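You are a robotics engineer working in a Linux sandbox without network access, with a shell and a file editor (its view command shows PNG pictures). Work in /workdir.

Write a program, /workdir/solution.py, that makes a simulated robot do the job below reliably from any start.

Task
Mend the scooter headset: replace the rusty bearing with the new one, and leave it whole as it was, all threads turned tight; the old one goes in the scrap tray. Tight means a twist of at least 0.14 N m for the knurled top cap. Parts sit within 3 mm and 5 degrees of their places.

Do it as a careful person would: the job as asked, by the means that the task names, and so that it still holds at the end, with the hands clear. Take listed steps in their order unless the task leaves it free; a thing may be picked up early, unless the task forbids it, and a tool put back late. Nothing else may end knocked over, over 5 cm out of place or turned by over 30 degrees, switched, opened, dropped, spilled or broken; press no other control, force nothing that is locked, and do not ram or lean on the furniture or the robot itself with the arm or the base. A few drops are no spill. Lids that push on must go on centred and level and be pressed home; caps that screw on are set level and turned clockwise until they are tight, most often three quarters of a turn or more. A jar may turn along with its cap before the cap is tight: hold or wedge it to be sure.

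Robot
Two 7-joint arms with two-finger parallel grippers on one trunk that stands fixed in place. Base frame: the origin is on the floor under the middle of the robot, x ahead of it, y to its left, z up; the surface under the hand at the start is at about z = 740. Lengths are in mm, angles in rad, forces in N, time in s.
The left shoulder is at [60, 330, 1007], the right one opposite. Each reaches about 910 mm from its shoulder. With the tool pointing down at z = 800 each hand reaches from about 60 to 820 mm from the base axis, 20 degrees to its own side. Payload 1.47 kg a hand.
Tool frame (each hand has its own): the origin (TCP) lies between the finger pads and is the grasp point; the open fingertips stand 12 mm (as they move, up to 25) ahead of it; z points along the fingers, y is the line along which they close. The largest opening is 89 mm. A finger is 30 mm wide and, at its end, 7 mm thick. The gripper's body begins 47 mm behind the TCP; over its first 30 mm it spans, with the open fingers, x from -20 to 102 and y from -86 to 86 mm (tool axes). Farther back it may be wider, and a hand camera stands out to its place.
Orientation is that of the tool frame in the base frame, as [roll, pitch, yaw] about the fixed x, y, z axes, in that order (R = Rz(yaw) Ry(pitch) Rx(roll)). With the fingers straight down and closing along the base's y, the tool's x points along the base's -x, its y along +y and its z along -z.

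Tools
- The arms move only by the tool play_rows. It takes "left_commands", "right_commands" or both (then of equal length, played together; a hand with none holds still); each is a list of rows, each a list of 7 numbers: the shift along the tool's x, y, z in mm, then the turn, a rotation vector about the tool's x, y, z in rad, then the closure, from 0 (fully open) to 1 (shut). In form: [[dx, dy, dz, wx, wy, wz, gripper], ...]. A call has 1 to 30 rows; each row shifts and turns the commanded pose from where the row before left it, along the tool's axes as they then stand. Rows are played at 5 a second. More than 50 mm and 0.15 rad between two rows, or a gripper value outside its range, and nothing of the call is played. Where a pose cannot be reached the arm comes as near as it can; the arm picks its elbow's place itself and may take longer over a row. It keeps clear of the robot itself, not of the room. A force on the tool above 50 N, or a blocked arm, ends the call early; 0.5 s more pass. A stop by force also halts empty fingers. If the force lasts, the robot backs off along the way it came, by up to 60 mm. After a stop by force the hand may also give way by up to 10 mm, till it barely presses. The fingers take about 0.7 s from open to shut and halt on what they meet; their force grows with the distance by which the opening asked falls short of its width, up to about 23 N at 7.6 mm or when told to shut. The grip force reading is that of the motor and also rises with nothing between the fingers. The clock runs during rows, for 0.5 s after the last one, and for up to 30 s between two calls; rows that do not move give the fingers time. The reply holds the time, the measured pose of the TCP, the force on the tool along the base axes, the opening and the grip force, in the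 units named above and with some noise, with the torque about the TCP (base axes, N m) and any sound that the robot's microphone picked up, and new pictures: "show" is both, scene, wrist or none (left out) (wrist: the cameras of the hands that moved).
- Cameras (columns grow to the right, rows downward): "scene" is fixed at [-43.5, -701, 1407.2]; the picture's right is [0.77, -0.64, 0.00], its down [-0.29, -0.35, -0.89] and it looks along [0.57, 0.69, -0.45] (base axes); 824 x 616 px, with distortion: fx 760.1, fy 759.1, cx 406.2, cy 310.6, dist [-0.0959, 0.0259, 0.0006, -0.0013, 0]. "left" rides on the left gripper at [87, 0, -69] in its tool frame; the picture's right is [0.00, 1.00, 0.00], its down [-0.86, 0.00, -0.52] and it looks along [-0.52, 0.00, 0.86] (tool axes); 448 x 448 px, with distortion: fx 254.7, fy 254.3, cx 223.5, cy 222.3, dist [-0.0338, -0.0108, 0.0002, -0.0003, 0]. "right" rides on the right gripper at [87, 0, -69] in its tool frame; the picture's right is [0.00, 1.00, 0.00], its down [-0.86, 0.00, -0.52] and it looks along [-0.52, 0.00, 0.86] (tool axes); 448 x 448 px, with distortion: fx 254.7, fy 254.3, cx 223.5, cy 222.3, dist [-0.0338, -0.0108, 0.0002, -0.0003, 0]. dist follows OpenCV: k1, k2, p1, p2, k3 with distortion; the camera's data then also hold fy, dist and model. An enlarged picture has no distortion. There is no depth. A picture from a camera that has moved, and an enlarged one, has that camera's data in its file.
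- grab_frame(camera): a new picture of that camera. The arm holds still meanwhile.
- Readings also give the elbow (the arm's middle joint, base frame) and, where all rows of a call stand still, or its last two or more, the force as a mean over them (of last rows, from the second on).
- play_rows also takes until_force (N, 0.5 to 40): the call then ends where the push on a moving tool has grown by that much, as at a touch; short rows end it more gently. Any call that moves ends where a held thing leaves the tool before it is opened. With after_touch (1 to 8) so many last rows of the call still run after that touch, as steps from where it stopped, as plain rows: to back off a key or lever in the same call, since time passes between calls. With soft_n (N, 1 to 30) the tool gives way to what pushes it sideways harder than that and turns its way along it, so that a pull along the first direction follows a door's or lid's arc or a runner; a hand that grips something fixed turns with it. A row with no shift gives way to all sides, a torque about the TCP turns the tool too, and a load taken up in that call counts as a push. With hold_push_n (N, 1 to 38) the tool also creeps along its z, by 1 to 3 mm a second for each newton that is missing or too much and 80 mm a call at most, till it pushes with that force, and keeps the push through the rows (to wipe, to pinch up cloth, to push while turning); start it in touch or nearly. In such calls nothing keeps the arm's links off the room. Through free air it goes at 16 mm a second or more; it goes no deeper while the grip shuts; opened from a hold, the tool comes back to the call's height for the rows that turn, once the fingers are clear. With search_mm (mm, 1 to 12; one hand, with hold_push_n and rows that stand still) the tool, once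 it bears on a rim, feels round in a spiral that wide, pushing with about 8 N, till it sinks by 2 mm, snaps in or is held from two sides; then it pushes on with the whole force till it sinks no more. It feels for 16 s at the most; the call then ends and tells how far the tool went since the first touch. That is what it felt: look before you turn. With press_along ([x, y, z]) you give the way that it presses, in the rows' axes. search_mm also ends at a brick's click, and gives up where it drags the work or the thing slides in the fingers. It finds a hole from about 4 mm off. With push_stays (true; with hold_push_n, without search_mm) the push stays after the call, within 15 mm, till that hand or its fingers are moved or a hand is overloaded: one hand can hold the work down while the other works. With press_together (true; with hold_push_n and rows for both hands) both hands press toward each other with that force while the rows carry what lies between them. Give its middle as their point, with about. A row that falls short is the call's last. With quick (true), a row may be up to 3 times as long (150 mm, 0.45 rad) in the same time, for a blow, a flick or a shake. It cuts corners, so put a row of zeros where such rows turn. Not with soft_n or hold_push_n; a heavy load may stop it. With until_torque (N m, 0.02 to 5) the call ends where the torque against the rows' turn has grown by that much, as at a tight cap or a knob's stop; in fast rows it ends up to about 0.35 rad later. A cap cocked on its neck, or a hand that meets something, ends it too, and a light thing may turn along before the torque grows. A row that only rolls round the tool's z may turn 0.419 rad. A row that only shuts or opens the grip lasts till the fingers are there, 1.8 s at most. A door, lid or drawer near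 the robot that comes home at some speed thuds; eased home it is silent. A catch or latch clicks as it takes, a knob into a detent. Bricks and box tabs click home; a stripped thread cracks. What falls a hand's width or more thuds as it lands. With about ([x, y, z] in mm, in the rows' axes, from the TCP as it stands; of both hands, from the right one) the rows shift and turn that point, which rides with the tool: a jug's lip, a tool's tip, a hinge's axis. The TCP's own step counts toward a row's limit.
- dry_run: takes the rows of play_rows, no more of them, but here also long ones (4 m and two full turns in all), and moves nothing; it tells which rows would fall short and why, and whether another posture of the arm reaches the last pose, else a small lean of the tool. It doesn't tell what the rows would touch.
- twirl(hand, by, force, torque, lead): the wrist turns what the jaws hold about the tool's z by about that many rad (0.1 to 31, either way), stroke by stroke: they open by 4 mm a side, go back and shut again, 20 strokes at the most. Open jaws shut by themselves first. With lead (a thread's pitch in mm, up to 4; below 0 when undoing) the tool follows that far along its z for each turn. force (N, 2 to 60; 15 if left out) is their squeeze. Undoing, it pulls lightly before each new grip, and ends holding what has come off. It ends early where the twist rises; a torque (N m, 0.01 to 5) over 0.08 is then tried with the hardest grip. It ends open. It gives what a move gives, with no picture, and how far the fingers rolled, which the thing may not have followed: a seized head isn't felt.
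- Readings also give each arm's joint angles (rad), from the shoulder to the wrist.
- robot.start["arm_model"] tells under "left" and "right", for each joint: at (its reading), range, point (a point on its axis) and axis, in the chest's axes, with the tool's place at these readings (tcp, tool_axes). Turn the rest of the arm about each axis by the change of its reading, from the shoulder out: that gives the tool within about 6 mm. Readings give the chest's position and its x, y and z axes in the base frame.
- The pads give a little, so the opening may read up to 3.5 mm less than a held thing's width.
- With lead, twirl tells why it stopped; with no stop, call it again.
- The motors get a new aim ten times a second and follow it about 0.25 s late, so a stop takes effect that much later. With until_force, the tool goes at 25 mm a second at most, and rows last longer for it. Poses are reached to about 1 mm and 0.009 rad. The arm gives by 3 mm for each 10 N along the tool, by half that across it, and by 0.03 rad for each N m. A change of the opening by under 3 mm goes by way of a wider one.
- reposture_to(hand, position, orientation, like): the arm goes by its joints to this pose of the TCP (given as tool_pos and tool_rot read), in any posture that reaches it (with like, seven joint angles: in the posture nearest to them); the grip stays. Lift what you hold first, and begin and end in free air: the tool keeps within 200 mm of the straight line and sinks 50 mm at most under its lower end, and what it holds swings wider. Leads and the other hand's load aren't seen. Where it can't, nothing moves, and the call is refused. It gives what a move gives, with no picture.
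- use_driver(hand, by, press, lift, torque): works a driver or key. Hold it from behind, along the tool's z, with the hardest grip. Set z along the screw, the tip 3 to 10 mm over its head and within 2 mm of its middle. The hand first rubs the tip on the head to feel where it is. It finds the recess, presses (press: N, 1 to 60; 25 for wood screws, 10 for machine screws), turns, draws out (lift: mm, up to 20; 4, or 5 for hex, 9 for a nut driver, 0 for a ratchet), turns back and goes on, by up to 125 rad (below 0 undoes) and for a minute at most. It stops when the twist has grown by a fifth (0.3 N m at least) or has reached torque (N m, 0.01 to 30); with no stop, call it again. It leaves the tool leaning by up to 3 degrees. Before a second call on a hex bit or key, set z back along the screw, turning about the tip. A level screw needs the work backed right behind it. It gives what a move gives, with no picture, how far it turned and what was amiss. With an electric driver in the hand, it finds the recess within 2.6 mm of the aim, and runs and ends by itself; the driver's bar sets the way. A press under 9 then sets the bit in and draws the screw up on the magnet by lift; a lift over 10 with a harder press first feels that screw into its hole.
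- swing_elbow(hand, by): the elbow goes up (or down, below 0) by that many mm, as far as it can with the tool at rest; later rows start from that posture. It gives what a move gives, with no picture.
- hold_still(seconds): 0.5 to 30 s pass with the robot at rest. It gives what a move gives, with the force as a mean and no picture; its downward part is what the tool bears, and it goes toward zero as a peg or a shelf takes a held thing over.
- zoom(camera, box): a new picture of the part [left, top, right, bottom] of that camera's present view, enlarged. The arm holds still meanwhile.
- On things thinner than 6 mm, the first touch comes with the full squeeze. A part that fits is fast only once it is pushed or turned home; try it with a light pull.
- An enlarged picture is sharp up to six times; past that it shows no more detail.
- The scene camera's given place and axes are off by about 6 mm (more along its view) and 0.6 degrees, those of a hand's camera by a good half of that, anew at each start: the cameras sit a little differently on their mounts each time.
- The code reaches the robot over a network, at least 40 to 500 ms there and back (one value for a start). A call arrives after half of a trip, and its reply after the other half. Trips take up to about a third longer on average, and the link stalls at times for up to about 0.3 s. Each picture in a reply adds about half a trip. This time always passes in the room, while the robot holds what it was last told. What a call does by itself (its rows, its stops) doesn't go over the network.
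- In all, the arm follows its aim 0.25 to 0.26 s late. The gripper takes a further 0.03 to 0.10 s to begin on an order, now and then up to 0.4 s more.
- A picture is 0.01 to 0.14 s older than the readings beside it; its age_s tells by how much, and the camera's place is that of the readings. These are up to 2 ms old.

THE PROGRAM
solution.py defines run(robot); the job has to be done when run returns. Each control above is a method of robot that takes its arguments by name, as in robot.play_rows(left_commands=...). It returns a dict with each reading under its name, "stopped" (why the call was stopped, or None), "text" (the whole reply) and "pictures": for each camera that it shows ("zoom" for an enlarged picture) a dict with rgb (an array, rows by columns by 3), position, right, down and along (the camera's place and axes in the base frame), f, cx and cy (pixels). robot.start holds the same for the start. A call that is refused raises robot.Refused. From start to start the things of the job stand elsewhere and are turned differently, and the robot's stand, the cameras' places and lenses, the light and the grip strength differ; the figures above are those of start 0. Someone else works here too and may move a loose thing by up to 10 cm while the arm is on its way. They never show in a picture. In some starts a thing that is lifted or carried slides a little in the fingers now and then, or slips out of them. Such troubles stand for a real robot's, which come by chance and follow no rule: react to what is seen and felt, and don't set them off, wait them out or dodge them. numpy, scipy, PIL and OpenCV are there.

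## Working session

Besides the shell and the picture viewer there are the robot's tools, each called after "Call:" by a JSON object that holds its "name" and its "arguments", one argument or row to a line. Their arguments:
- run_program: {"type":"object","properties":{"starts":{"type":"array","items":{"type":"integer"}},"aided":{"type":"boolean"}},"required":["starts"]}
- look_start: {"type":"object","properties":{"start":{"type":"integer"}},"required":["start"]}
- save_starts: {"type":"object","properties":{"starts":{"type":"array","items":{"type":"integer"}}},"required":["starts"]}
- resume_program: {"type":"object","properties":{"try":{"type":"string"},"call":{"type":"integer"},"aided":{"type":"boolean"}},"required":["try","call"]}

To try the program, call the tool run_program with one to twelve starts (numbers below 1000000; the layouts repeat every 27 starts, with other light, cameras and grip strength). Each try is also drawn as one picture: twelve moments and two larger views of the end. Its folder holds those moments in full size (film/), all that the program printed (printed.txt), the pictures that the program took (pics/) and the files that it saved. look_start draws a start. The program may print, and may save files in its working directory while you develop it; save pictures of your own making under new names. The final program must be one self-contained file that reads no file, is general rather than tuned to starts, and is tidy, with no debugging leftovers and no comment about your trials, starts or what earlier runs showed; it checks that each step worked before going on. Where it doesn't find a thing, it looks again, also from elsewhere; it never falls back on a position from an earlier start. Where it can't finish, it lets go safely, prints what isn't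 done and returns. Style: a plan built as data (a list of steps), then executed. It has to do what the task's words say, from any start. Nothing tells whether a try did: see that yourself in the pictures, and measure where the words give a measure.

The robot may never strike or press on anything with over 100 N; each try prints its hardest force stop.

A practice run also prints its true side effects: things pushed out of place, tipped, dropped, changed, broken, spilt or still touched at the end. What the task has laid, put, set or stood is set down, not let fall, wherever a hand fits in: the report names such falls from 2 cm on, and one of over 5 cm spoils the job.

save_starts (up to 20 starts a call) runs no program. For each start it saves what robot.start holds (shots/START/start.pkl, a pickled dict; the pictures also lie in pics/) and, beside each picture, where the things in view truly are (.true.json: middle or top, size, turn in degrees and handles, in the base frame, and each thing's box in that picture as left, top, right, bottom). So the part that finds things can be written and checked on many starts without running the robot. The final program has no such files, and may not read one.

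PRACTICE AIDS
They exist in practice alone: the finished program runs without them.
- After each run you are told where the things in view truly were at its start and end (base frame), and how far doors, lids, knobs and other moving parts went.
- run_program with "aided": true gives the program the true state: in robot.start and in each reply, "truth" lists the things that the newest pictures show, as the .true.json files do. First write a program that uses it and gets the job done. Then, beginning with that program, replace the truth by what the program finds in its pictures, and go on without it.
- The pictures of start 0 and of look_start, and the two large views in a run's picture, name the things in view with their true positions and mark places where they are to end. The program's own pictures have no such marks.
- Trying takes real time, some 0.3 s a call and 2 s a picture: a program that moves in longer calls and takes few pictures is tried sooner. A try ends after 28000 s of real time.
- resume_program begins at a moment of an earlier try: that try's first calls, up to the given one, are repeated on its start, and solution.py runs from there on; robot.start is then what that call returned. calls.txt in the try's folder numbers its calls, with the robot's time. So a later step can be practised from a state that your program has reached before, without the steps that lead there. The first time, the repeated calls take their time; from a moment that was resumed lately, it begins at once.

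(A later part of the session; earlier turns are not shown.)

```bash
cd /workdir && sed -n 1,116p main.py; sed -n 526,662p main.py
```

```text
"""Replace the rusty bearing of a scooter headset and put the headset together again.

The right hand does the work. It holds each ring by the lower corners of its pads with the tool
leaning 45 degrees, so that the fingers reach down beside the steerer and the hand's camera looks
straight down through the ring. A part that has fallen or been moved is sought, stood upright and
taken again. Lengths are in mm and angles in degrees unless stated otherwise.
"""
import math
from collections import deque, namedtuple
from functools import lru_cache
from itertools import accumulate, product
from operator import itemgetter

import cv2
import numpy as np
from scipy.optimize import least_squares, minimize
from scipy.spatial.transform import Rotation

# ---------------------------------------------------------------- ways to hold things

# corner: where on the fingertips' edge (tool x) the part is pinched
# play: how much wider than the part the fingers open
Hold = namedtuple('Hold', 'width lean corner play')


def corner_hold(width, lean, play=18):
    """A hold with the lowest corners of the pads."""
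    return Hold(width, lean, -15 * max(-1, min(1, lean / 25)), play)


# ---------------------------------------------------------------- the things of the job

Colour = namedtuple('Colour', 'hue spread saturation value')
ORANGE = Colour(24, 9, (0.74, 2), (0.15, 2))
ANY_ORANGE = Colour(24, 13, (0.64, 2), (0.15, 2))
YELLOW = Colour(42, 8, (0.63, 2), (0.2, 2))
VIOLET = Colour(275, 28, (0.3, 2), (0.1, 2))
NAVY = Colour(219, 20, (0.35, 2), (0.1, 2))
GREEN = Colour(115, 42, (0.25, 2), (0.1, 2))
RED = Colour(1, 11, (0.48, 2), (0.12, 2))
RUST = Colour(19, 8.5, (0.2, 0.8), (0.04, 0.45))
RUSTY_SIDE = Colour(20, 7, (0.62, 0.9), (0.1, 0.7))
BLACK = Colour(0, 360, (-1, 0.42), (-1, 0.28))
STEEL = Colour(0, 360, (-1, 0.26), (0.2, 2))
WOOD = np.array([0.73, 0.6, 0.425])          # the board in the light for which these colours are given

# body: height of the piece that is held (the cap's stem comes under it)
# seat: height of the part's top over the steerer's top when it is in place
# grip: how far under its top the fingers take it
# band: inner and outer radius of its coloured face
# edges: (radius, height over its top) of the circles seen from above
# underside: (radii, half width, contrast) of a circle that shows only when it is upside down
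Part = namedtuple('Part', 'name hold height body seat grip colour band edges underside', defaults=(None,))
RING = corner_hold(35.4, 45)
HOOK = corner_hold(2, 45, 0)          # the shut fingers, whose corner goes into a ring's bore
SPACER_EDGES = ((17.8, 0), (15.25, 0), (14.55, -0.8))
BEARING_EDGES = ((20.75, 0), (19.8, 0), (17.7, 0), (16.55, 0))
CAP = Part('top cap', corner_hold(38, 20), 26, 14, 15, 9.5, STEEL, (0, 17), ((17.2, 0), (18.7, -1.2)),
           ((4.5,), 2.5, 0.2))
CLAMP = Part('bar clamp', corner_hold(40, 45), 40, 40, 1, 20, ORANGE, (15, 20), ((20.25, 0), (15.55, 0)))
PURPLE = Part('purple spacer', RING, 9.7, 9.7, -39, 7.9, VIOLET, (14.7, 17.7), SPACER_EDGES)
GOLD = Part('gold spacer', RING, 9.7, 9.7, -48.7, 7.9, YELLOW, (14.7, 17.7), SPACER_EDGES)
COVER = Part('dust cover', corner_hold(48, 45), 10.6, 10.6, -58.4, 9.2, BLACK, (16, 23.5), ((24.2, -4), (14.6, -1)),
             ((18.6, 19, 19.4, 19.8), 0.5, 0.07))
BLUE = Part('centring ring', corner_hold(37, 45), 9, 9, -65, 5, NAVY, (14.7, 18.5), ((18.55, 0), (14.7, 0)),
            ((16.4, 16.8, 17.2), 0.4, 0.035))
OLD = Part('rusty bearing', corner_hold(41.5, 45), 9, 9, -71, 4.8, RUST, (16.6, 20.7), BEARING_EDGES)
NEW = Part('new bearing', corner_hold(41.5, 45), 9, 9, -71, 5.3, GREEN, (17.7, 19.8), BEARING_EDGES)
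STEERER_EDGES = ((5.6, -1), (13.05, -1), (14.3, -2.3))
STEERER_WIDTH = 28.4
BORE_EDGE = ((14.6, 0),)          # the lower end of the clamp's bore
LUGS = 13                         # the clamp's lugs stand out this far
THREAD_PITCH = 1.0
LEAST_TURN = 600                  # a cap that is tight after less than this is cocked
TIGHT = 0.14                      # N m

# Places near the scooter are given to its side (toward the robot), to its rear and over the board.
BOARD_DROP = 305                  # the board lies this far under the steerer's top
BOARD_SIDES, BOARD_ENDS, BOARD_THICK = (-85, 235), (-350, 510), 12
TABLE_SIDE = 275
STAND = 10                        # height of the new bearing's stand
TRAY_SIZE, TRAY_RIM, TRAY_FLOOR = (100, 130), 25, 4
ROW = 150                         # parts are laid out this far to the side
# Blocks: their spans to the side, to the rear and in height, and a radius that is added all round.
SCOOTER = [((0, 0), (0, 0), (0, 240), 26), ((0, 0), (-35, 35), (0, 112), 24), ((-38, 38), (-50, 50), (0, 30), 0),
           *[((-16, 16), (back, back + 25), (165 - 1.4 * back - 45, 225 - 1.4 * back), 0) for back in (10, 35, 60)],
           *[((-50, 50), (back, back + 50), (34 + 0.176 * back, 70 + 0.176 * back), 0) for back in range(68, 360, 50)],
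           ((-38, 38), (365, 490), (0, 140), 0), ((-22, 22), (350, 490), (0, 182), 0)]
# The hand stays near the board: the leaflet stands behind it and a wall beyond its front end.
OUT_OF_BOUNDS = [((-900, -135), (-170, 900), (-50, 300), 0), ((-900, -200), (-900, 900), (-50, 300), 0),
                 ((-900, 900), (-900, -505), (-50, 900), 0)]

# ---------------------------------------------------------------- the robot

SHOULDER = np.array([60.0, -330.0, 1007.0])
UPPER_ARM, FOREARM = 298, 385
WRIST_BACK = 247                  # from the TCP back to the wrist
EYE_HEIGHT = 137                  # the camera stands this far over a ring in the fingers
ELBOW_RANGE = (0.45, 3.0)         # rad
EASY_POSTURE = [0.5, 0.1, 0.0, 1.7, 0.8, 1.25, -1.55]
LEFT_REST = dict(position=[357, 238, 1645], orientation=[-2.19, 0.98, -2.4], like=[0.3, -0.15, 0, 0.5, 0, 1.55, -2.64])
LOOKOUTS = ((400, -150, 1200), (510, -140, 1180), (400, 0, 1200), (480, -300, 1200))
OPEN = 89
WIDE_TURN = 40
STROKE = 120                      # turn of the cap with one grip
LEANS = (-30, -15, 0, 20, 45, 60, 70)
LEAN_LIMITS = (-45, 70)           # what the board allows when a part is laid down
TOPPLE = 115                      # turned this far, an upside-down part falls the right way up

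UP = np.array([0.0, 0.0, 1.0])


class Mishap(Exception):
    """A step did not go as meant; it may be tried again."""




# ---------------------------------------------------------------- moving

def fingertip(opening):
    """How far the fingertips stand ahead of the TCP; they swing on links as they close."""
    return math.sqrt(55 ** 2 - (opening / 2 - 9) ** 2) - 29.94


def pinch(hold):
    """The point of the pads that takes the part, in the tool's frame."""
    return np.array([hold.corner, 0.0, fingertip(hold.width)])


class Place(namedtuple('Place', 'hold point heading')):
    """Where the hand is: the pinch of a hold at a point, with the fingers leaning toward heading."""

    @property
    def axes(self):
        (c, s), (cl, sl) = ((math.cos(a), math.sin(a)) for a in np.radians([self.heading, self.hold.lean]))
        return np.array([[c * cl, s, c * sl], [s * cl, -c, s * sl], [sl, 0, -cl]])

    @property
    def pose(self):
        axes = self.axes
        return self.point - axes @ pinch(self.hold), axes

    def moved(self, by):
        return self._replace(point=self.point + by)

    def at_height(self, z):
        return self._replace(point=at_height(self.point, z))

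    def leaning(self, lean):
        return self._replace(hold=self.hold._replace(lean=lean))

    def resembles(self, other, within):
        return (np.linalg.norm(self.point - other.point) < within and abs(self.heading - other.heading) < 22
                and self.hold.lean == other.hold.lean)


def path(places, step):
    """The places after the first with more between them, at most step and 8 degrees apart."""
    found = []
    for a, b in zip(places, places[1:]):
        shift, turn, lean = b.point - a.point, b.heading - a.heading, b.hold.lean - a.hold.lean
        count = max(1, math.ceil(max(np.linalg.norm(shift) / step, math.hypot(turn, lean) / 7.9)))
        found += [Place(b.hold, a.point + shift * share, a.heading + turn * share).leaning(a.hold.lean + lean * share)
                  for share in np.linspace(0, 1, count + 1)[1:]]
    return found


@lru_cache
def hand_outline(opening):
    """Balls (x, y, z, radius) in the tool's frame: the fingers, the body, the camera and the wrist."""
    half, tip = opening / 2, fingertip(opening)
    finger = [*[(x, half + 3.5, tip - 4, 4.5) for x in (-11, 0, 11)], *[(x, half + 5, tip - 20, 8) for x in (-7, 7)]]
    body = [(0, half + 13, -25, 17), (0, 0.6 * half + 38, -52, 20), (0, 35, -88, 32)]
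    middle = [(88, 0, -72, 20), (55, 0, -92, 20), (0, 0, -125, 43), (0, 0, -185, 45), (0, 0, -WRIST_BACK, 58)]
    return np.array([(x, side * y, z, r) for x, y, z, r in finger + body for side in (-1, 1)] + middle)


FINGER_BALLS, FOREARM_BALLS = 10, 6


def wrist_and_elbow(place):
    """Where the wrist is, and about where the elbow is when it is up."""
    position, axes = place.pose
    wrist = position - WRIST_BACK * axes[:, 2]
    span = np.linalg.norm(wrist - SHOULDER)
    bend = math.acos(np.clip((UPPER_ARM ** 2 + span ** 2 - FOREARM ** 2) / (2 * UPPER_ARM * span), -1, 1))
    rise = math.asin((wrist - SHOULDER)[2] / span) + bend
    return wrist, SHOULDER + UPPER_ARM * (math.cos(rise) * unit(bearing_of(wrist - SHOULDER)) + math.sin(rise) * UP)


def hand_balls(place, opening=None):
    """Balls (x, y, z, radius) in the base frame that cover the hand, open for its hold unless told otherwise."""
    position, axes = place.pose
    balls = hand_outline(round(min(place.hold.width + place.hold.play if opening is None else opening, OPEN)))
    return np.column_stack([position + balls[:, :3] @ axes.T, balls[:, 3]])


def underside(balls):
    return (balls[:, 2] - balls[:, 3]).min()


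def strain(place):
    """A cost for how near the arm comes to its limits there."""
    wrist, elbow = wrist_and_elbow(place)
    span, skew = np.linalg.norm(wrist - SHOULDER), place.heading - bearing_of(wrist - SHOULDER)
    bend = angle_between(wrist - elbow, place.axes[:, 2])
    return (2 * max(0, 290 - span) + 3 * max(0, span - 670) + 2 * max(0, 30 - bend) + 2 * max(0, bend - 115)
            + 3 * max(0, abs(skew) - 135))


class Arm:
    """A model of the right arm, to foresee where its joints go as it follows the hand."""

    def __init__(self, start):
        model, chest = start['arm_model']['right'], np.array(start['chest axes'])
        self.readings, self.limits = np.array(model['at']), np.array(model['range']) + (0.03, -0.03)
        self.limits[3] = ELBOW_RANGE
        self.points = start['chest position'] + np.array([*model['point'], model['tcp']]) @ chest
        self.axes, self.tool = np.array(model['axis']) @ chest, (model['tool_axes'] @ chest).T

    def bent(self, joints):
        """The places of the joints and the TCP, the joints' axes and the tool's axes."""
        turns = Rotation.from_rotvec(self.axes * (joints - self.readings)[:, None]).as_matrix()
        turns = np.array(list(accumulate(turns, np.matmul)))
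        links, axes = (np.einsum('nij,nj->ni', turns, ways) for ways in (np.diff(self.points, axis=0), self.axes))
        return np.cumsum([self.points[0], *links], axis=0), axes, turns[-1] @ self.tool

    def forearm(self, joints, places):
        """Balls that cover the forearm on its way through the places; None if a joint comes to its end.

        The joints change as little as they can from one place to the next.
        """
        low, high = np.minimum(self.limits[:, 0], joints - 0.02), np.maximum(self.limits[:, 1], joints + 0.02)
        balls = []
        for position, tool in (place.pose for place in places):
            for _ in range(8):
                points, axes, now = self.bent(joints)
                miss = np.append((position - points[-1]) / 300, Rotation.from_matrix(tool @ now.T).as_rotvec())
                if np.linalg.norm(miss) < 0.01:
                    break
                rates = np.hstack([np.cross(axes, points[-1] - points[:-1]) / 300, axes])
                step = rates @ np.linalg.solve(rates.T @ rates + 1e-4 * np.eye(6), miss)
                joints = joints + step / max(1, np.abs(step).max() / 0.3)
            if np.linalg.norm(miss) > 0.01 or np.any((joints < low) | (joints > high)):
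                return None
            housing = [points[5] + side * axes[5] for side in (-35, 35)]
            balls += [[*point, 52] for point in (*np.linspace(points[3], points[5], 5)[:-1], *housing)]
        return np.array(balls)


class Hand:
    """The right hand with its camera."""
```

```bash
cd /workdir && sed -n 835,1100p main.py; sed -n 1315,1555p main.py
```

```text
def block_table(blocks):
    """The blocks as rows of the lower corner, the upper corner and the radius."""
    return np.array([[*np.array(spans).T.ravel(), radius] for *spans, radius in blocks]).reshape(-1, 7)


class Bench:
    """What is known of the things on the board."""

    def __init__(self, top):
        self.top = top            # middle of the steerer's top
        self.rear = -90           # heading from the headset to the rear wheel, and of the clamp's lugs
        self.tray = None          # corners of its rim
        self.stand = None         # where the new bearing stood
        self.stack = [OLD, BLUE, COVER, GOLD, PURPLE, CLAMP, CAP]
        self.lying = {}           # the Rest of each loose part
        self.fallen = set()       # the parts that have slipped or been moved, and may have turned over
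        self.strokes = 0          # how many strokes the cap has been screwed in by

    @property
    def board(self):
        return self.top[2] - BOARD_DROP

    @property
    def front(self):
        return in_wrist_range(self.rear + 180)

    @property
    def frame(self):
        return np.array([unit(self.rear - 90), unit(self.rear), UP])

    def spot(self, side, back, height=0):
        return at_height(self.top, self.board) + np.array([side, back, height]) @ self.frame

    def local(self, points):
        return (points - at_height(self.top, self.board)) @ self.frame.T

    def seat(self, part):
        return self.top + part.seat * UP

    def carry_height(self, part):
        """Height of the pinch at which the part passes over the headset."""
        over = CAP.seat if CAP in self.stack else 0
        return self.top[2] + over + 14 + max(part.height - part.grip, 12)

    def in_tray(self, point, margin=0):
        if self.tray is None:
            return False
        return cv2.pointPolygonTest(self.tray[:, :2].astype(np.float32), tuple(point[:2]), True) > margin

    def at_headset(self, point):
        return apart(point, self.top) < 25

    def ground(self, point):
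        """The height of what a part at that place stands on."""
        if self.at_headset(point):
            return self.top[2] + (CLAMP.seat if CLAMP in self.stack else -10)
        side, back, _ = self.local(point)
        on_board = BOARD_SIDES[0] < side < BOARD_SIDES[1] and BOARD_ENDS[0] < back < BOARD_ENDS[1]
        return self.board + (TRAY_FLOOR if self.in_tray(point) else 0) - (0 if on_board else BOARD_THICK)

    def footing(self, part, point):
        """The height of what that part stands on at that place: the ground or another part."""
        return max([self.ground(point), *[top[2] for top in self.perches(part) if apart(top, point) < 28]])

    def perches(self, part):
        """The tops of the other loose parts, if that part may have fallen on one of them."""
        return [rest.middle + other.body / 2 * UP for other, rest in self.lying.items()
                if other is not part and part in self.fallen]

    def in_bounds(self, point):
        room = self.room(np.array([[*at_height(point, self.board), 0]]), block_table(OUT_OF_BOUNDS))
        return room > 10 and self.local(point)[0] < TABLE_SIDE and not self.at_headset(point)

    def note_loose(self, part, point):
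        self.stack = [other for other in self.stack if other is not part]
        self.lying[part] = Rest(at_height(point, self.ground(point) + part.height / 2))

    def post(self, top, radius):
        side, back, height = self.local(top)
        return (side, side), (back, back), (-BOARD_THICK, height), radius

    def fixtures(self, low=False):
        """The blocks that the hand must never touch; the board is one of them if the hand is to go beside it."""
        headset = self.post(self.seat(CAP) if CAP in self.stack else self.top, 20)
        board = (BOARD_SIDES, BOARD_ENDS, (-BOARD_THICK, 0), 0)
        return block_table([*SCOOTER, *OUT_OF_BOUNDS, headset, *[board] * low])

    def clutter(self, but=None):
        """The blocks of the small things on the board."""
        blocks = [] if self.stand is None else [self.post(self.stand, 18)]
        if self.tray is not None:
            blocks += [self.post(point, 2) for ends in zip(self.tray, np.roll(self.tray, 1, axis=0))
                       for point in np.linspace(*ends, 12, endpoint=False)]
        for part, rest in self.lying.items():
            if part is not but:
                level = abs(rest.axis[2]) > 0.9
                top = rest.middle + (part.body / 2 if level else 20) * UP
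                blocks.append(self.post(top, part.hold.width / 2 if level else 26))
                if rest.lugs is not None:
                    blocks.append(self.post(top + 24 * at_height(rest.lugs, 0), 12))
        return block_table(blocks)

    def blocks(self, but=None):
        return np.vstack([self.fixtures(), self.clutter(but)])

    def room(self, balls, blocks):
        """The least room between the balls and the blocks."""
        centres = self.local(balls[:, :3])[:, None]
        gaps = np.maximum(np.maximum(blocks[:, :3] - centres, centres - blocks[:, 3:6]), 0)
        sideways = np.maximum(np.hypot(gaps[..., 0], gaps[..., 1]) - blocks[:, 6], 0)
        return (np.hypot(sideways, gaps[..., 2]) - balls[:, 3:]).min(initial=1000)

    def room_at(self, point, but=None):
        """How far the nearest thing on the board is from that place."""
        return self.room(np.array([[*at_height(point, self.board + 2), 0]]), self.blocks(but))

    def bay(self):
        """The free place near the headset over which parts go up and down."""
        def cost(back):
            spot = self.spot(ROW - 10, back, 60)
            crowding = 200 if self.in_tray(spot) else 2 * max(0, 55 - self.room_at(spot))
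            return 0.15 * abs(back) + crowding + strain(Place(RING, spot, self.front))

        return self.spot(ROW - 10, min(range(-120, 300, 20), key=cost), 50)


# ---------------------------------------------------------------- the job

# way_in: the last, straight stretch to the place
Option = namedtuple('Option', 'cost place way_in note', defaults=(np.zeros(3), None))


class Job:
    def __init__(self, robot):
        self.robot = robot
        self.hand = Hand(robot)
        self.arm = Arm(robot.start)
        self.bench = None
        self.trail = deque(maxlen=3)          # the last ways that the hand went
        self.offset = None        # from the pinch to the held part's top centre, in the tool's frame
        self.lean = None          # the lean at which the held part is upright

    # ------------------------------------------------------------ finding ways

    def clearance(self, places, blocks):
        """The least room that the hand has at these places, with its load or with the fingers as they now stand."""
        if self.hand.load:
            balls = [np.vstack([hand_balls(place), [*place.point, 25]]) for place in places]
        else:
            balls = [hand_balls(place, self.hand.opening) for place in places]
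        return self.bench.room(np.vstack(balls), blocks)

    def arm_follows(self, places, blocks):
        """Whether the arm gets through the places, clear of the blocks and of the robot itself."""
        hand, bench = self.hand, self.bench
        balls = self.arm.forearm(hand.joints, path([hand.place(places[0].hold), *places], 30))
        if balls is None or underside(balls) < min(bench.board + 3, underside(balls[:FOREARM_BALLS]) - 1):
            return False
        needed = min(10, bench.room(balls[:FOREARM_BALLS], blocks) - 3)
        return bench.room(balls, blocks) >= needed and hand.can_move(*places)

    def route(self, place, way_in=np.zeros(3)):
        """A clear way to where the way in to the place begins: up, across and down, as low as can be; or None.

        Wide turns are made high up, where the wrist is well bent, and with the tool upright if need be.
        """
        start, end = self.hand.place(place.hold), place.moved(-way_in)
        blocks, top = self.bench.blocks(), self.bench.top[2]
        needed = np.clip(self.clearance([end], blocks) - 1, 0, 8)
        low = max(start.point[2], end.point[2])
        least = max(low, top + 20) if abs(end.heading - start.heading) > WIDE_TURN else low
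        heights = [z for z in sorted([low + 20, low + 50, low + 110, top + 20, top + 60, top + 100]) if z > least]
        heights = [least] + [z for z in heights if z <= top + 100]
        plain = [[start.at_height(z), end.at_height(z), end] for z in heights]
        upright = [[start.moved(25 * UP), start.leaning(20).at_height(z), end.leaning(20).at_height(z),
                    end.moved(25 * UP), end] for z in heights if z > low + 60]
        leans_back = min(start.hold.lean, end.hold.lean) < -5 and least > low
        for way in upright + plain if leans_back else plain + upright:
            if self.clearance([way[0], *path(way, 15)], blocks) >= needed and self.arm_follows([*way, place], blocks):
                return way
        return None

    def go(self, way):
        """Follows a way; if it ends close to the scooter or behind it, slowly and ready to stop at a touch."""
        hand = self.hand
        self.trail.append([hand.place(way[0].hold), *way])
        side, _, height = self.bench.local(way[-1].point)
        if height > BOARD_DROP or (side > -40 and self.clearance(way[-1:], block_table(SCOOTER)) > 8):
            hand.move(*way)
        elif hand.move(*way, until_force=10):
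            hand.barred.append(way[-1])
            raise Mishap('the hand met something near the scooter')

    def travel(self, place):
        way = self.route(place)
        if way is None and self.ease_arm(always=True):
            way = self.route(place)
        if way is None:
            raise Mishap('there is no clear way for the hand')
        self.go(way)

    def ease_arm(self, always=False):
        """Puts the empty arm back in an easy posture if it has wound itself up; True if it did.

        Where no way leads up into free air, the hand first goes back the way it came.
        """
        hand, bench = self.hand, self.bench
        if hand.load or not (always or hand.wound_up):
            return False
        free_air, blocks = Place(RING, bench.spot(110, 40, BOARD_DROP + 110), bench.front), bench.blocks()
        while True:
            overhead = hand.place(RING).at_height(free_air.point[2])
            way = self.route(free_air) or self.route(overhead) or self.route(overhead.leaning(20))
            if way:
                hand.move(*way)
                hand.unwind(free_air)
                self.trail.clear()
                return True
            if not self.trail:
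                return False
            back = self.trail.pop()[::-1]
            if self.clearance(path([hand.place(back[0].hold), *back], 15), blocks) < 0 or not hand.can_move(*back):
                return False
            hand.move(*back)

    def drawback(self, option, fixtures, clutter):
        """The cost of an option with that of straining the arm and of crowding things; infinite if it can't be."""
        bench, place = self.bench, option.place
        cost = strain(place)
        if cost > 250 or underside(hand_balls(place)[FINGER_BALLS:]) < bench.board + 2:
            return math.inf
        if any(place.resembles(other, 90) for other in self.hand.barred):
            cost += 1000
        sweep = np.vstack([hand_balls(place.moved(-share * option.way_in)) for share in (0, 0.2, 0.5, 1)])
        shut = hand_balls(place, place.hold.width)
        room = bench.room(sweep, fixtures[bool(bench.ground(place.point) < bench.board)])
        spare = bench.room(np.vstack([sweep, shut]), clutter)
        if room < 1 or spare < -4:
            return math.inf
        return option.cost + cost + 6 * max(0, 10 - min(room, spare)) + 100 * max(0, 1 - spare)

    def rate(self, options, but=None):
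        """The options with their drawbacks, the best first."""
        fixtures, clutter = [self.bench.fixtures(low) for low in (False, True)], self.bench.clutter(but)
        return sorted(((self.drawback(option, fixtures, clutter), option) for option in options), key=itemgetter(0))

    def go_to_best(self, options, but=None):
        """Goes to where the way in of the best option begins, of those that are clear and in reach; tells which."""
        barred = []
        for cost, option in self.rate(options, but):
            if cost == math.inf or len(barred) > 40:
                break
            if not any(option.place.resembles(other.place, 50) and np.allclose(option.way_in, other.way_in, atol=15)
                       for other in barred):
                way = self.route(option.place, option.way_in)
                if way:
                    self.go(way)
                    return option
                barred.append(option)
        return None

    # ------------------------------------------------------------ looking round

    def rest_left_arm(self):
        self.hand.state = self.robot.reposture_to(hand='left', **LEFT_REST)
        if np.linalg.norm(np.subtract(self.hand.state['left_tool_pos'], LEFT_REST['position'])) > 30:
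    def held_top(self, part):
        return self.hand.point(part.hold) + self.hand.axes @ self.offset

    def holding_at(self, part, top, heading):
        """The place that has the held part upright, with its top centre at top."""
        place = Place(part.hold, top, heading).leaning(self.lean)
        return place.moved(-place.axes @ self.offset)

    # ------------------------------------------------------------ loose parts

    def grip(self, part, rest, heading, lean, play):
        """The place at which to take a loose part with that heading and lean."""
        across = unit(heading + 90)
        lugs = 0 if rest.lugs is None else abs(rest.lugs @ across)
        lugs_out = max(0, (CLAMP.hold.width / 2 + LUGS) * lugs + 10 * math.sqrt(max(0, 1 - lugs ** 2)) - 20.3)
        ends = min(1, abs(rest.axis @ across))
        width = part.hold.width * math.sqrt(1 - ends ** 2) + part.body * ends + lugs_out
        point = rest.middle + (lugs_out and lugs_out / 2 * np.sign(rest.lugs @ across)) * across
        if abs(rest.axis[2]) > 0.9:
            depth = part.grip if rest.axis[2] > 0 or part is CLAMP else part.body - 1.2
            if part is CAP and rest.axis[2] > 0 and not rest.sure:
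                depth = part.height - 4
            return Place(corner_hold(width, lean, play), point + (part.body / 2 - depth) * UP, heading)
        height = max(point[2] - 5, self.bench.footing(part, point) + 2 + 15 * math.sin(math.radians(abs(lean))))
        return Place(Hold(width, lean, 0, play), at_height(point, height), heading)

    def grips(self, part, rest, failed):
        """The ways to take a loose part. The note is the lean at which to lay it down again, if it must be.

        The best takes it as the headset needs it, the next best tilts it upright, and the rest only move it.
        None has the tray's wall between the fingers.
        """
        tilt = angle_between(rest.axis, UP)
        level = abs(rest.axis[2]) > 0.9
        along = rest.lugs if level else rest.axis
        for turn, lean, play in product(range(0, 360, 10 if along is None else 30), LEANS, (18, 10)):
            heading = in_wrist_range(turn if along is None else bearing_of(along) + turn)
            place = self.grip(part, rest, heading, lean, play)
            jaw = (place.hold.width + play) / 2 * place.axes[:, 1]
            if self.bench.in_tray(place.point + jaw) != self.bench.in_tray(place.point - jaw):
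                continue
            square = along is None or turn % 180 == 0
            sense = -np.sign(lean + 0.1) if level else np.sign(rest.axis @ unit(heading))
            after = lean + sense * min(tilt, 90 if part is CLAMP else TOPPLE)
            if rest.sure and lean == part.hold.lean and (along is None or turn == 180):
                cost, after = 0, None
            elif tilt > 20 and square and LEAN_LIMITS[0] <= after <= LEAN_LIMITS[1]:
                cost = 150 + 0.3 * abs(after - 20)
            else:
                cost, after = 400 + 0.5 * abs(lean - 20) + (0 if square else 40 if turn % 90 == 0 else 150), lean
            cost += 0.3 * abs(heading - self.bench.front) + 5 * (18 - play)
            cost += 250 * sum(place.resembles(other, 15) for other in failed)
            yield Option(cost, place, -35 * UP, after)
            if lean >= 45:
                yield Option(cost + 40, place, 80 * place.axes[:, 2], after)

    def laying_heading(self, part, rest, place, lean):
        """The heading at which a part that was taken at that place comes to lie handily at that lean."""
        turn = Place(place.hold, place.point, 0).leaning(lean).axes @ place.axes.T
        if abs((turn @ rest.axis)[2]) < (0.85 if lean == place.hold.lean else 0.2):
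            return self.bench.front + (100 - bearing_of(turn @ rest.axis)) % 180 - 100
        if part is CLAMP:
            return in_wrist_range(self.bench.rear - bearing_of(turn @ rest.lugs))
        return place.heading + math.copysign(35, self.bench.front - place.heading)

    def close_on(self, part, place, slack=0):
        """Comes to the place with the open fingers round the part and takes hold of it, if it can."""
        hand = self.hand
        if hand.move(place, step=10, until_force=7) and np.linalg.norm(hand.point(place.hold) - place.point) > 3:
            return False
        hand.trim(place)
        return hand.grasp(part, place.hold, slack)

    def free_from_wall(self, part, rest):
        """Gets a ring away from the tray's wall with the shut fingers; True if it tried to.

        A ring that lies flat is drawn along by its bore. One that stands or leans is pushed over above the wall.
        """
        hand, bench = self.hand, self.bench
        radius, level, inside = part.hold.width / 2, abs(rest.axis[2]) > 0.9, bench.in_tray(rest.middle)
        by_wall = bench.in_tray(rest.middle, 0 if level else -radius) and not bench.in_tray(rest.middle, radius + 18)
        if not by_wall or part in (CAP, CLAMP):
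            return False
        way = unit(bearing_of(bench.tray.mean(0) - rest.middle)) * (1 if inside else -1)
        if level:
            start = at_height(rest.middle, bench.ground(rest.middle) + 2.5)
            stroke = (apart(start, bench.tray.mean(0)) + 7) * way
        else:
            start, stroke = at_height(rest.middle - (radius + 14) * way, bench.tray[0, 2] + 3), (radius + 20) * way

        def course(heading):
            return [Place(HOOK, start + by, heading) for by in (0, stroke, stroke + 45 * UP)]

        hand.open_for(HOOK)
        option = self.go_to_best((Option(60 * abs(way @ unit(heading)) + 0.3 * abs(heading - bench.front),
                                         course(heading)[0], -45 * UP) for heading in range(-140, 215, 10)
                                  if self.clearance(path(course(heading), 10), bench.fixtures()) > 8), but=part)
        if option is None or not self.arm_follows(course(option.place.heading), bench.fixtures()):
            return False
        if not hand.move(option.place, step=10, until_force=5) or hand.point(HOOK)[2] < start[2] + 2:
            hand.shift(stroke, step=5, until_force=6)
            bench.note_loose(part, hand.point(HOOK) + (-7 if level else radius) * way)
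        hand.shift(45 * UP, step=15)
        return True

    def pick_up(self, part):
        """Takes a loose part; if it lies awkwardly, lays it down in a better way until it can be taken well.

        A part that is seen upright after being laid down twice is taken as it stands.
        """
        hand, bench, failed, shunned, used = self.hand, self.bench, [], [], []
        for attempt in range(12):
            rest = self.locate(part, shunned)
            if len(used) > 1 and not failed and rest.axis[2] > 0.9:
                rest = rest._replace(sure=True)
            if attempt < 3 and self.free_from_wall(part, rest):
                continue
            hand.open_for(part.hold)
            option = self.go_to_best(self.grips(part, rest, failed), but=part)
            if option is None and self.ease_arm(always=True):
                option = self.go_to_best(self.grips(part, rest, failed), but=part)
            if option is None or sum(apart(rest.middle, place.point) < 15 for place in failed) > 3:
                shunned.append(rest.middle)
                continue
            hand.open_for(option.place.hold)
            if not self.close_on(part, option.place, slack=0 if option.note is None else 15):
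                failed.append(option.place)
                bench.fallen.add(part)
                hand.open_for(option.place.hold)
                hand.move(option.place.moved(-option.way_in), step=15)
                continue
            del bench.lying[part]
            if hand.shift(-option.way_in, step=5, until_force=12):
                raise Mishap(f'the {part.name} is caught on something')
            if option.note is None:
                return
            self.lay_down(option.note, self.laying_heading(part, rest, option.place, option.note), used=used)
            used.append(bench.lying[part].middle)
        raise Mishap(f'the {part.name} cannot be taken up')

    def berths(self, lean, heading, distance=0, used=()):
        """The ways to lay the held part on a free spot, about that distance from the bay, away from used spots."""
        bench, part, bay = self.bench, self.hand.load, self.bench.bay()
        wanted = part.hold.width / 2 + (35 if part in (CAP, CLAMP) else 20)
        for side, back in product((ROW, ROW - 35, ROW + 35), range(-280, 470, 20)):
            spot = bench.spot(side, back)
            room = bench.room_at(spot)
            if room < wanted - 12 or bench.in_tray(spot) or (distance and apart(spot, bay) < 65):
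                continue
            cost = (abs(side - ROW) + 0.15 * abs(apart(spot, bay) - distance) + 4 * max(0, wanted - room)
                    + strain(Place(part.hold, spot, bench.front)) + 60 * sum(apart(spot, old) < 50 for old in used))
            for turn in (0, -25, 25, -50, 50, -90, 90, -130, 130, 180):
                place = Place(self.hand.hold._replace(lean=lean, play=18), spot, in_wrist_range(heading + turn))
                balls = hand_balls(place)
                lowest = min(underside(balls[:FINGER_BALLS]) - 0.5, underside(balls[FINGER_BALLS:]) - 3)
                rise = bench.board - lowest
                yield Option(cost + 0.015 * turn ** 2, place.moved(rise * UP), (rise - 50) * UP)

    def lay_down(self, lean, heading, distance=0, used=()):
        """Lowers the held part on a free spot, at that lean and heading if that can be, and lets go."""
        hand, bench, part = self.hand, self.bench, self.hand.load
        now = hand.place(hand.hold)
        option = (self.go_to_best(self.berths(lean, heading, distance, used))
                  or self.go_to_best(self.berths(now.hold.lean, now.heading)))
        if option is None and now.point[2] > bench.board + 100:
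            raise Mishap(f'there is no room for the {part.name}')
        hand.move(option.place if option else now.at_height(bench.ground(now.point)), step=3, until_force=2.5)
        bench.lying[part] = Rest(hand.point(hand.hold))
        hand.set_opening(hand.opening + 18)
        hand.shift(45 * UP, step=15)

    def carry_down(self, heading):
        """Takes the held part from over the headset down into the bay, at that heading if that can be."""
        hand, bench = self.hand, self.bench
        if hand.point(hand.hold)[2] > bench.board + 200:
            place = Place(hand.hold, bench.bay(), bench.front)
            turned = [Option(abs(turn), place._replace(heading=heading + turn)) for turn in (0, -20, 20, -35, 35)]
            if heading == bench.front or not self.go_to_best(turned):
                self.travel(place)

    def put_aside(self, part):
        """Takes the part off and lays it in the row; the first go farthest, so that none is carried over another."""
        bench = self.bench
        self.take(part)
        self.carry_down(bench.front)
        self.lay_down(part.hold.lean, bench.front, 40 * len(bench.stack) + 30)
        self.locate(part)

    def tray_berths(self, part):
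        """The ways to lay the held part in the middle of the tray."""
        point = at_height(self.bench.tray.mean(0), self.bench.board + TRAY_FLOOR + part.height - part.grip)
        return [Option(0.3 * abs(heading - self.hand.heading), Place(part.hold._replace(play=12), point, heading),
                       -80 * UP) for heading in range(-140, 215, 10)]

    def scrap(self, part):
        """Brings the part down in the bay, carries it low over the tray and sets it down in the middle."""
        hand, bench = self.hand, self.bench
        self.take(part)
        self.carry_down(self.rate(self.tray_berths(part))[0][1].place.heading)
        for _ in range(4):
            option = self.go_to_best(self.tray_berths(part))
            corners = option and tray_corners(hand.look(), bench.tray.mean(0), 200)
            if corners is None:
                self.find_tray()
                continue
            bench.tray = corners
            if apart(corners.mean(0), option.place.point) < 12:
                break
        else:
            raise Mishap('the scrap tray cannot be made out')
        middle, heading = at_height(bench.tray.mean(0), option.place.point[2] + part.grip), option.place.heading
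        self.see_in_hand(part)
        hand.move(self.holding_at(part, middle + 30 * UP, heading))
        touched = hand.move(self.holding_at(part, middle - 7 * UP, heading), step=3, until_force=2.5)
        if not touched or self.held_top(part)[2] > middle[2] + 12:
            hand.shift(45 * UP)
            raise Mishap(f'the {part.name} did not come to stand in the tray')
        bench.lying[part] = Rest(middle - part.body / 2 * UP)
        hand.open_for(option.place.hold)
        hand.shift(85 * UP, step=15)
        corners = tray_corners(hand.look(), bench.tray.mean(0), 200)
        if corners is None:
            self.find_tray()
        else:
            bench.tray = corners
        seen = fit_circles(hand.look_at(middle, 100), middle, part.edges, 8, 4)[1] > 0.3
        if not (seen and bench.in_tray(middle)) and not bench.in_tray(self.locate(part).middle):
            raise Mishap(f'the {part.name} is not in the tray')

    # ------------------------------------------------------------ the stack

    def take(self, part):
        """Gets the part into the hand from wherever it is."""
        if part not in self.bench.stack:
            self.pick_up(part)
            self.see_in_hand(part)
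        elif part is CAP:
            self.unscrew_cap()
        else:
            self.pull_off(part)
```

```bash
cd /workdir && cat lg.py | head -40; for d in runs/0[23]* runs/040*; do if [ -f $d/printed.txt ]; then grep -l "option.*-45.0,-15.0\|option.*,-45.0," $d/printed.txt >/dev/null 2>&1 && echo $d; fi; done | head -40
```

```text
import sys,re
run,a,b=sys.argv[1],int(sys.argv[2]),int(sys.argv[3]); on=False
for l in open(f'runs/{run}/log.txt'):
    m=re.match(r'(\d+) ',l)
    if m: on=a<=int(m.group(1))<=b
    if on:
        l=l.replace('np.float64','').replace("'until_force': ",'uf').replace("'until_torque': ",'ut').replace(' (right hand)','').replace('the force on the tool changed by as much as was asked','FORCE')
        l=re.sub(r"; the commanded pose now.*",'',l)
        if len(sys.argv)<5: l=re.sub(r' q\[[^]]*\]','',l)
        print(l.rstrip()[:230].replace(', ',','))
```

```bash
cd /workdir && grep -n "stopped in row 10" runs/040_start144/printed.txt | cut -c1-900; grep -n "^15[0-3]" runs/040_start144/calls.txt | cut -c1-400; ls runs/040_start144 runs/040_start144/film
```

```text
5:  ! call 152 t326.7 lay_down:top<pick_up:top: the arm was stopped (stopped in row 10 (right hand): the force on the tool passed its limi
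6:Mishap in the step "unscrew the top cap and put it aside": the arm was stopped (stopped in row 10 (right hand): the force on the tool passed its limit at 50 N (the readings are from after the stop); the commanded pose is now the measured one).
150:150 323.2 s play_rows
151:151 325.6 s play_rows
152:152 326.7 s play_rows
153:153 327.9 s play_rows
runs/040_start144:
calls.txt
film
film.png
log.txt
pics
printed.txt
shots.pkl
solution.py

runs/040_start144/film:
00_0s.png
01_45s.png
02_85s.png
03_144s.png
04_227s.png
05_360s.png
06_552s.png
07_720s.png
08_887s.png
09_1099s.png
10_1287s.png
11_1505s.png
```

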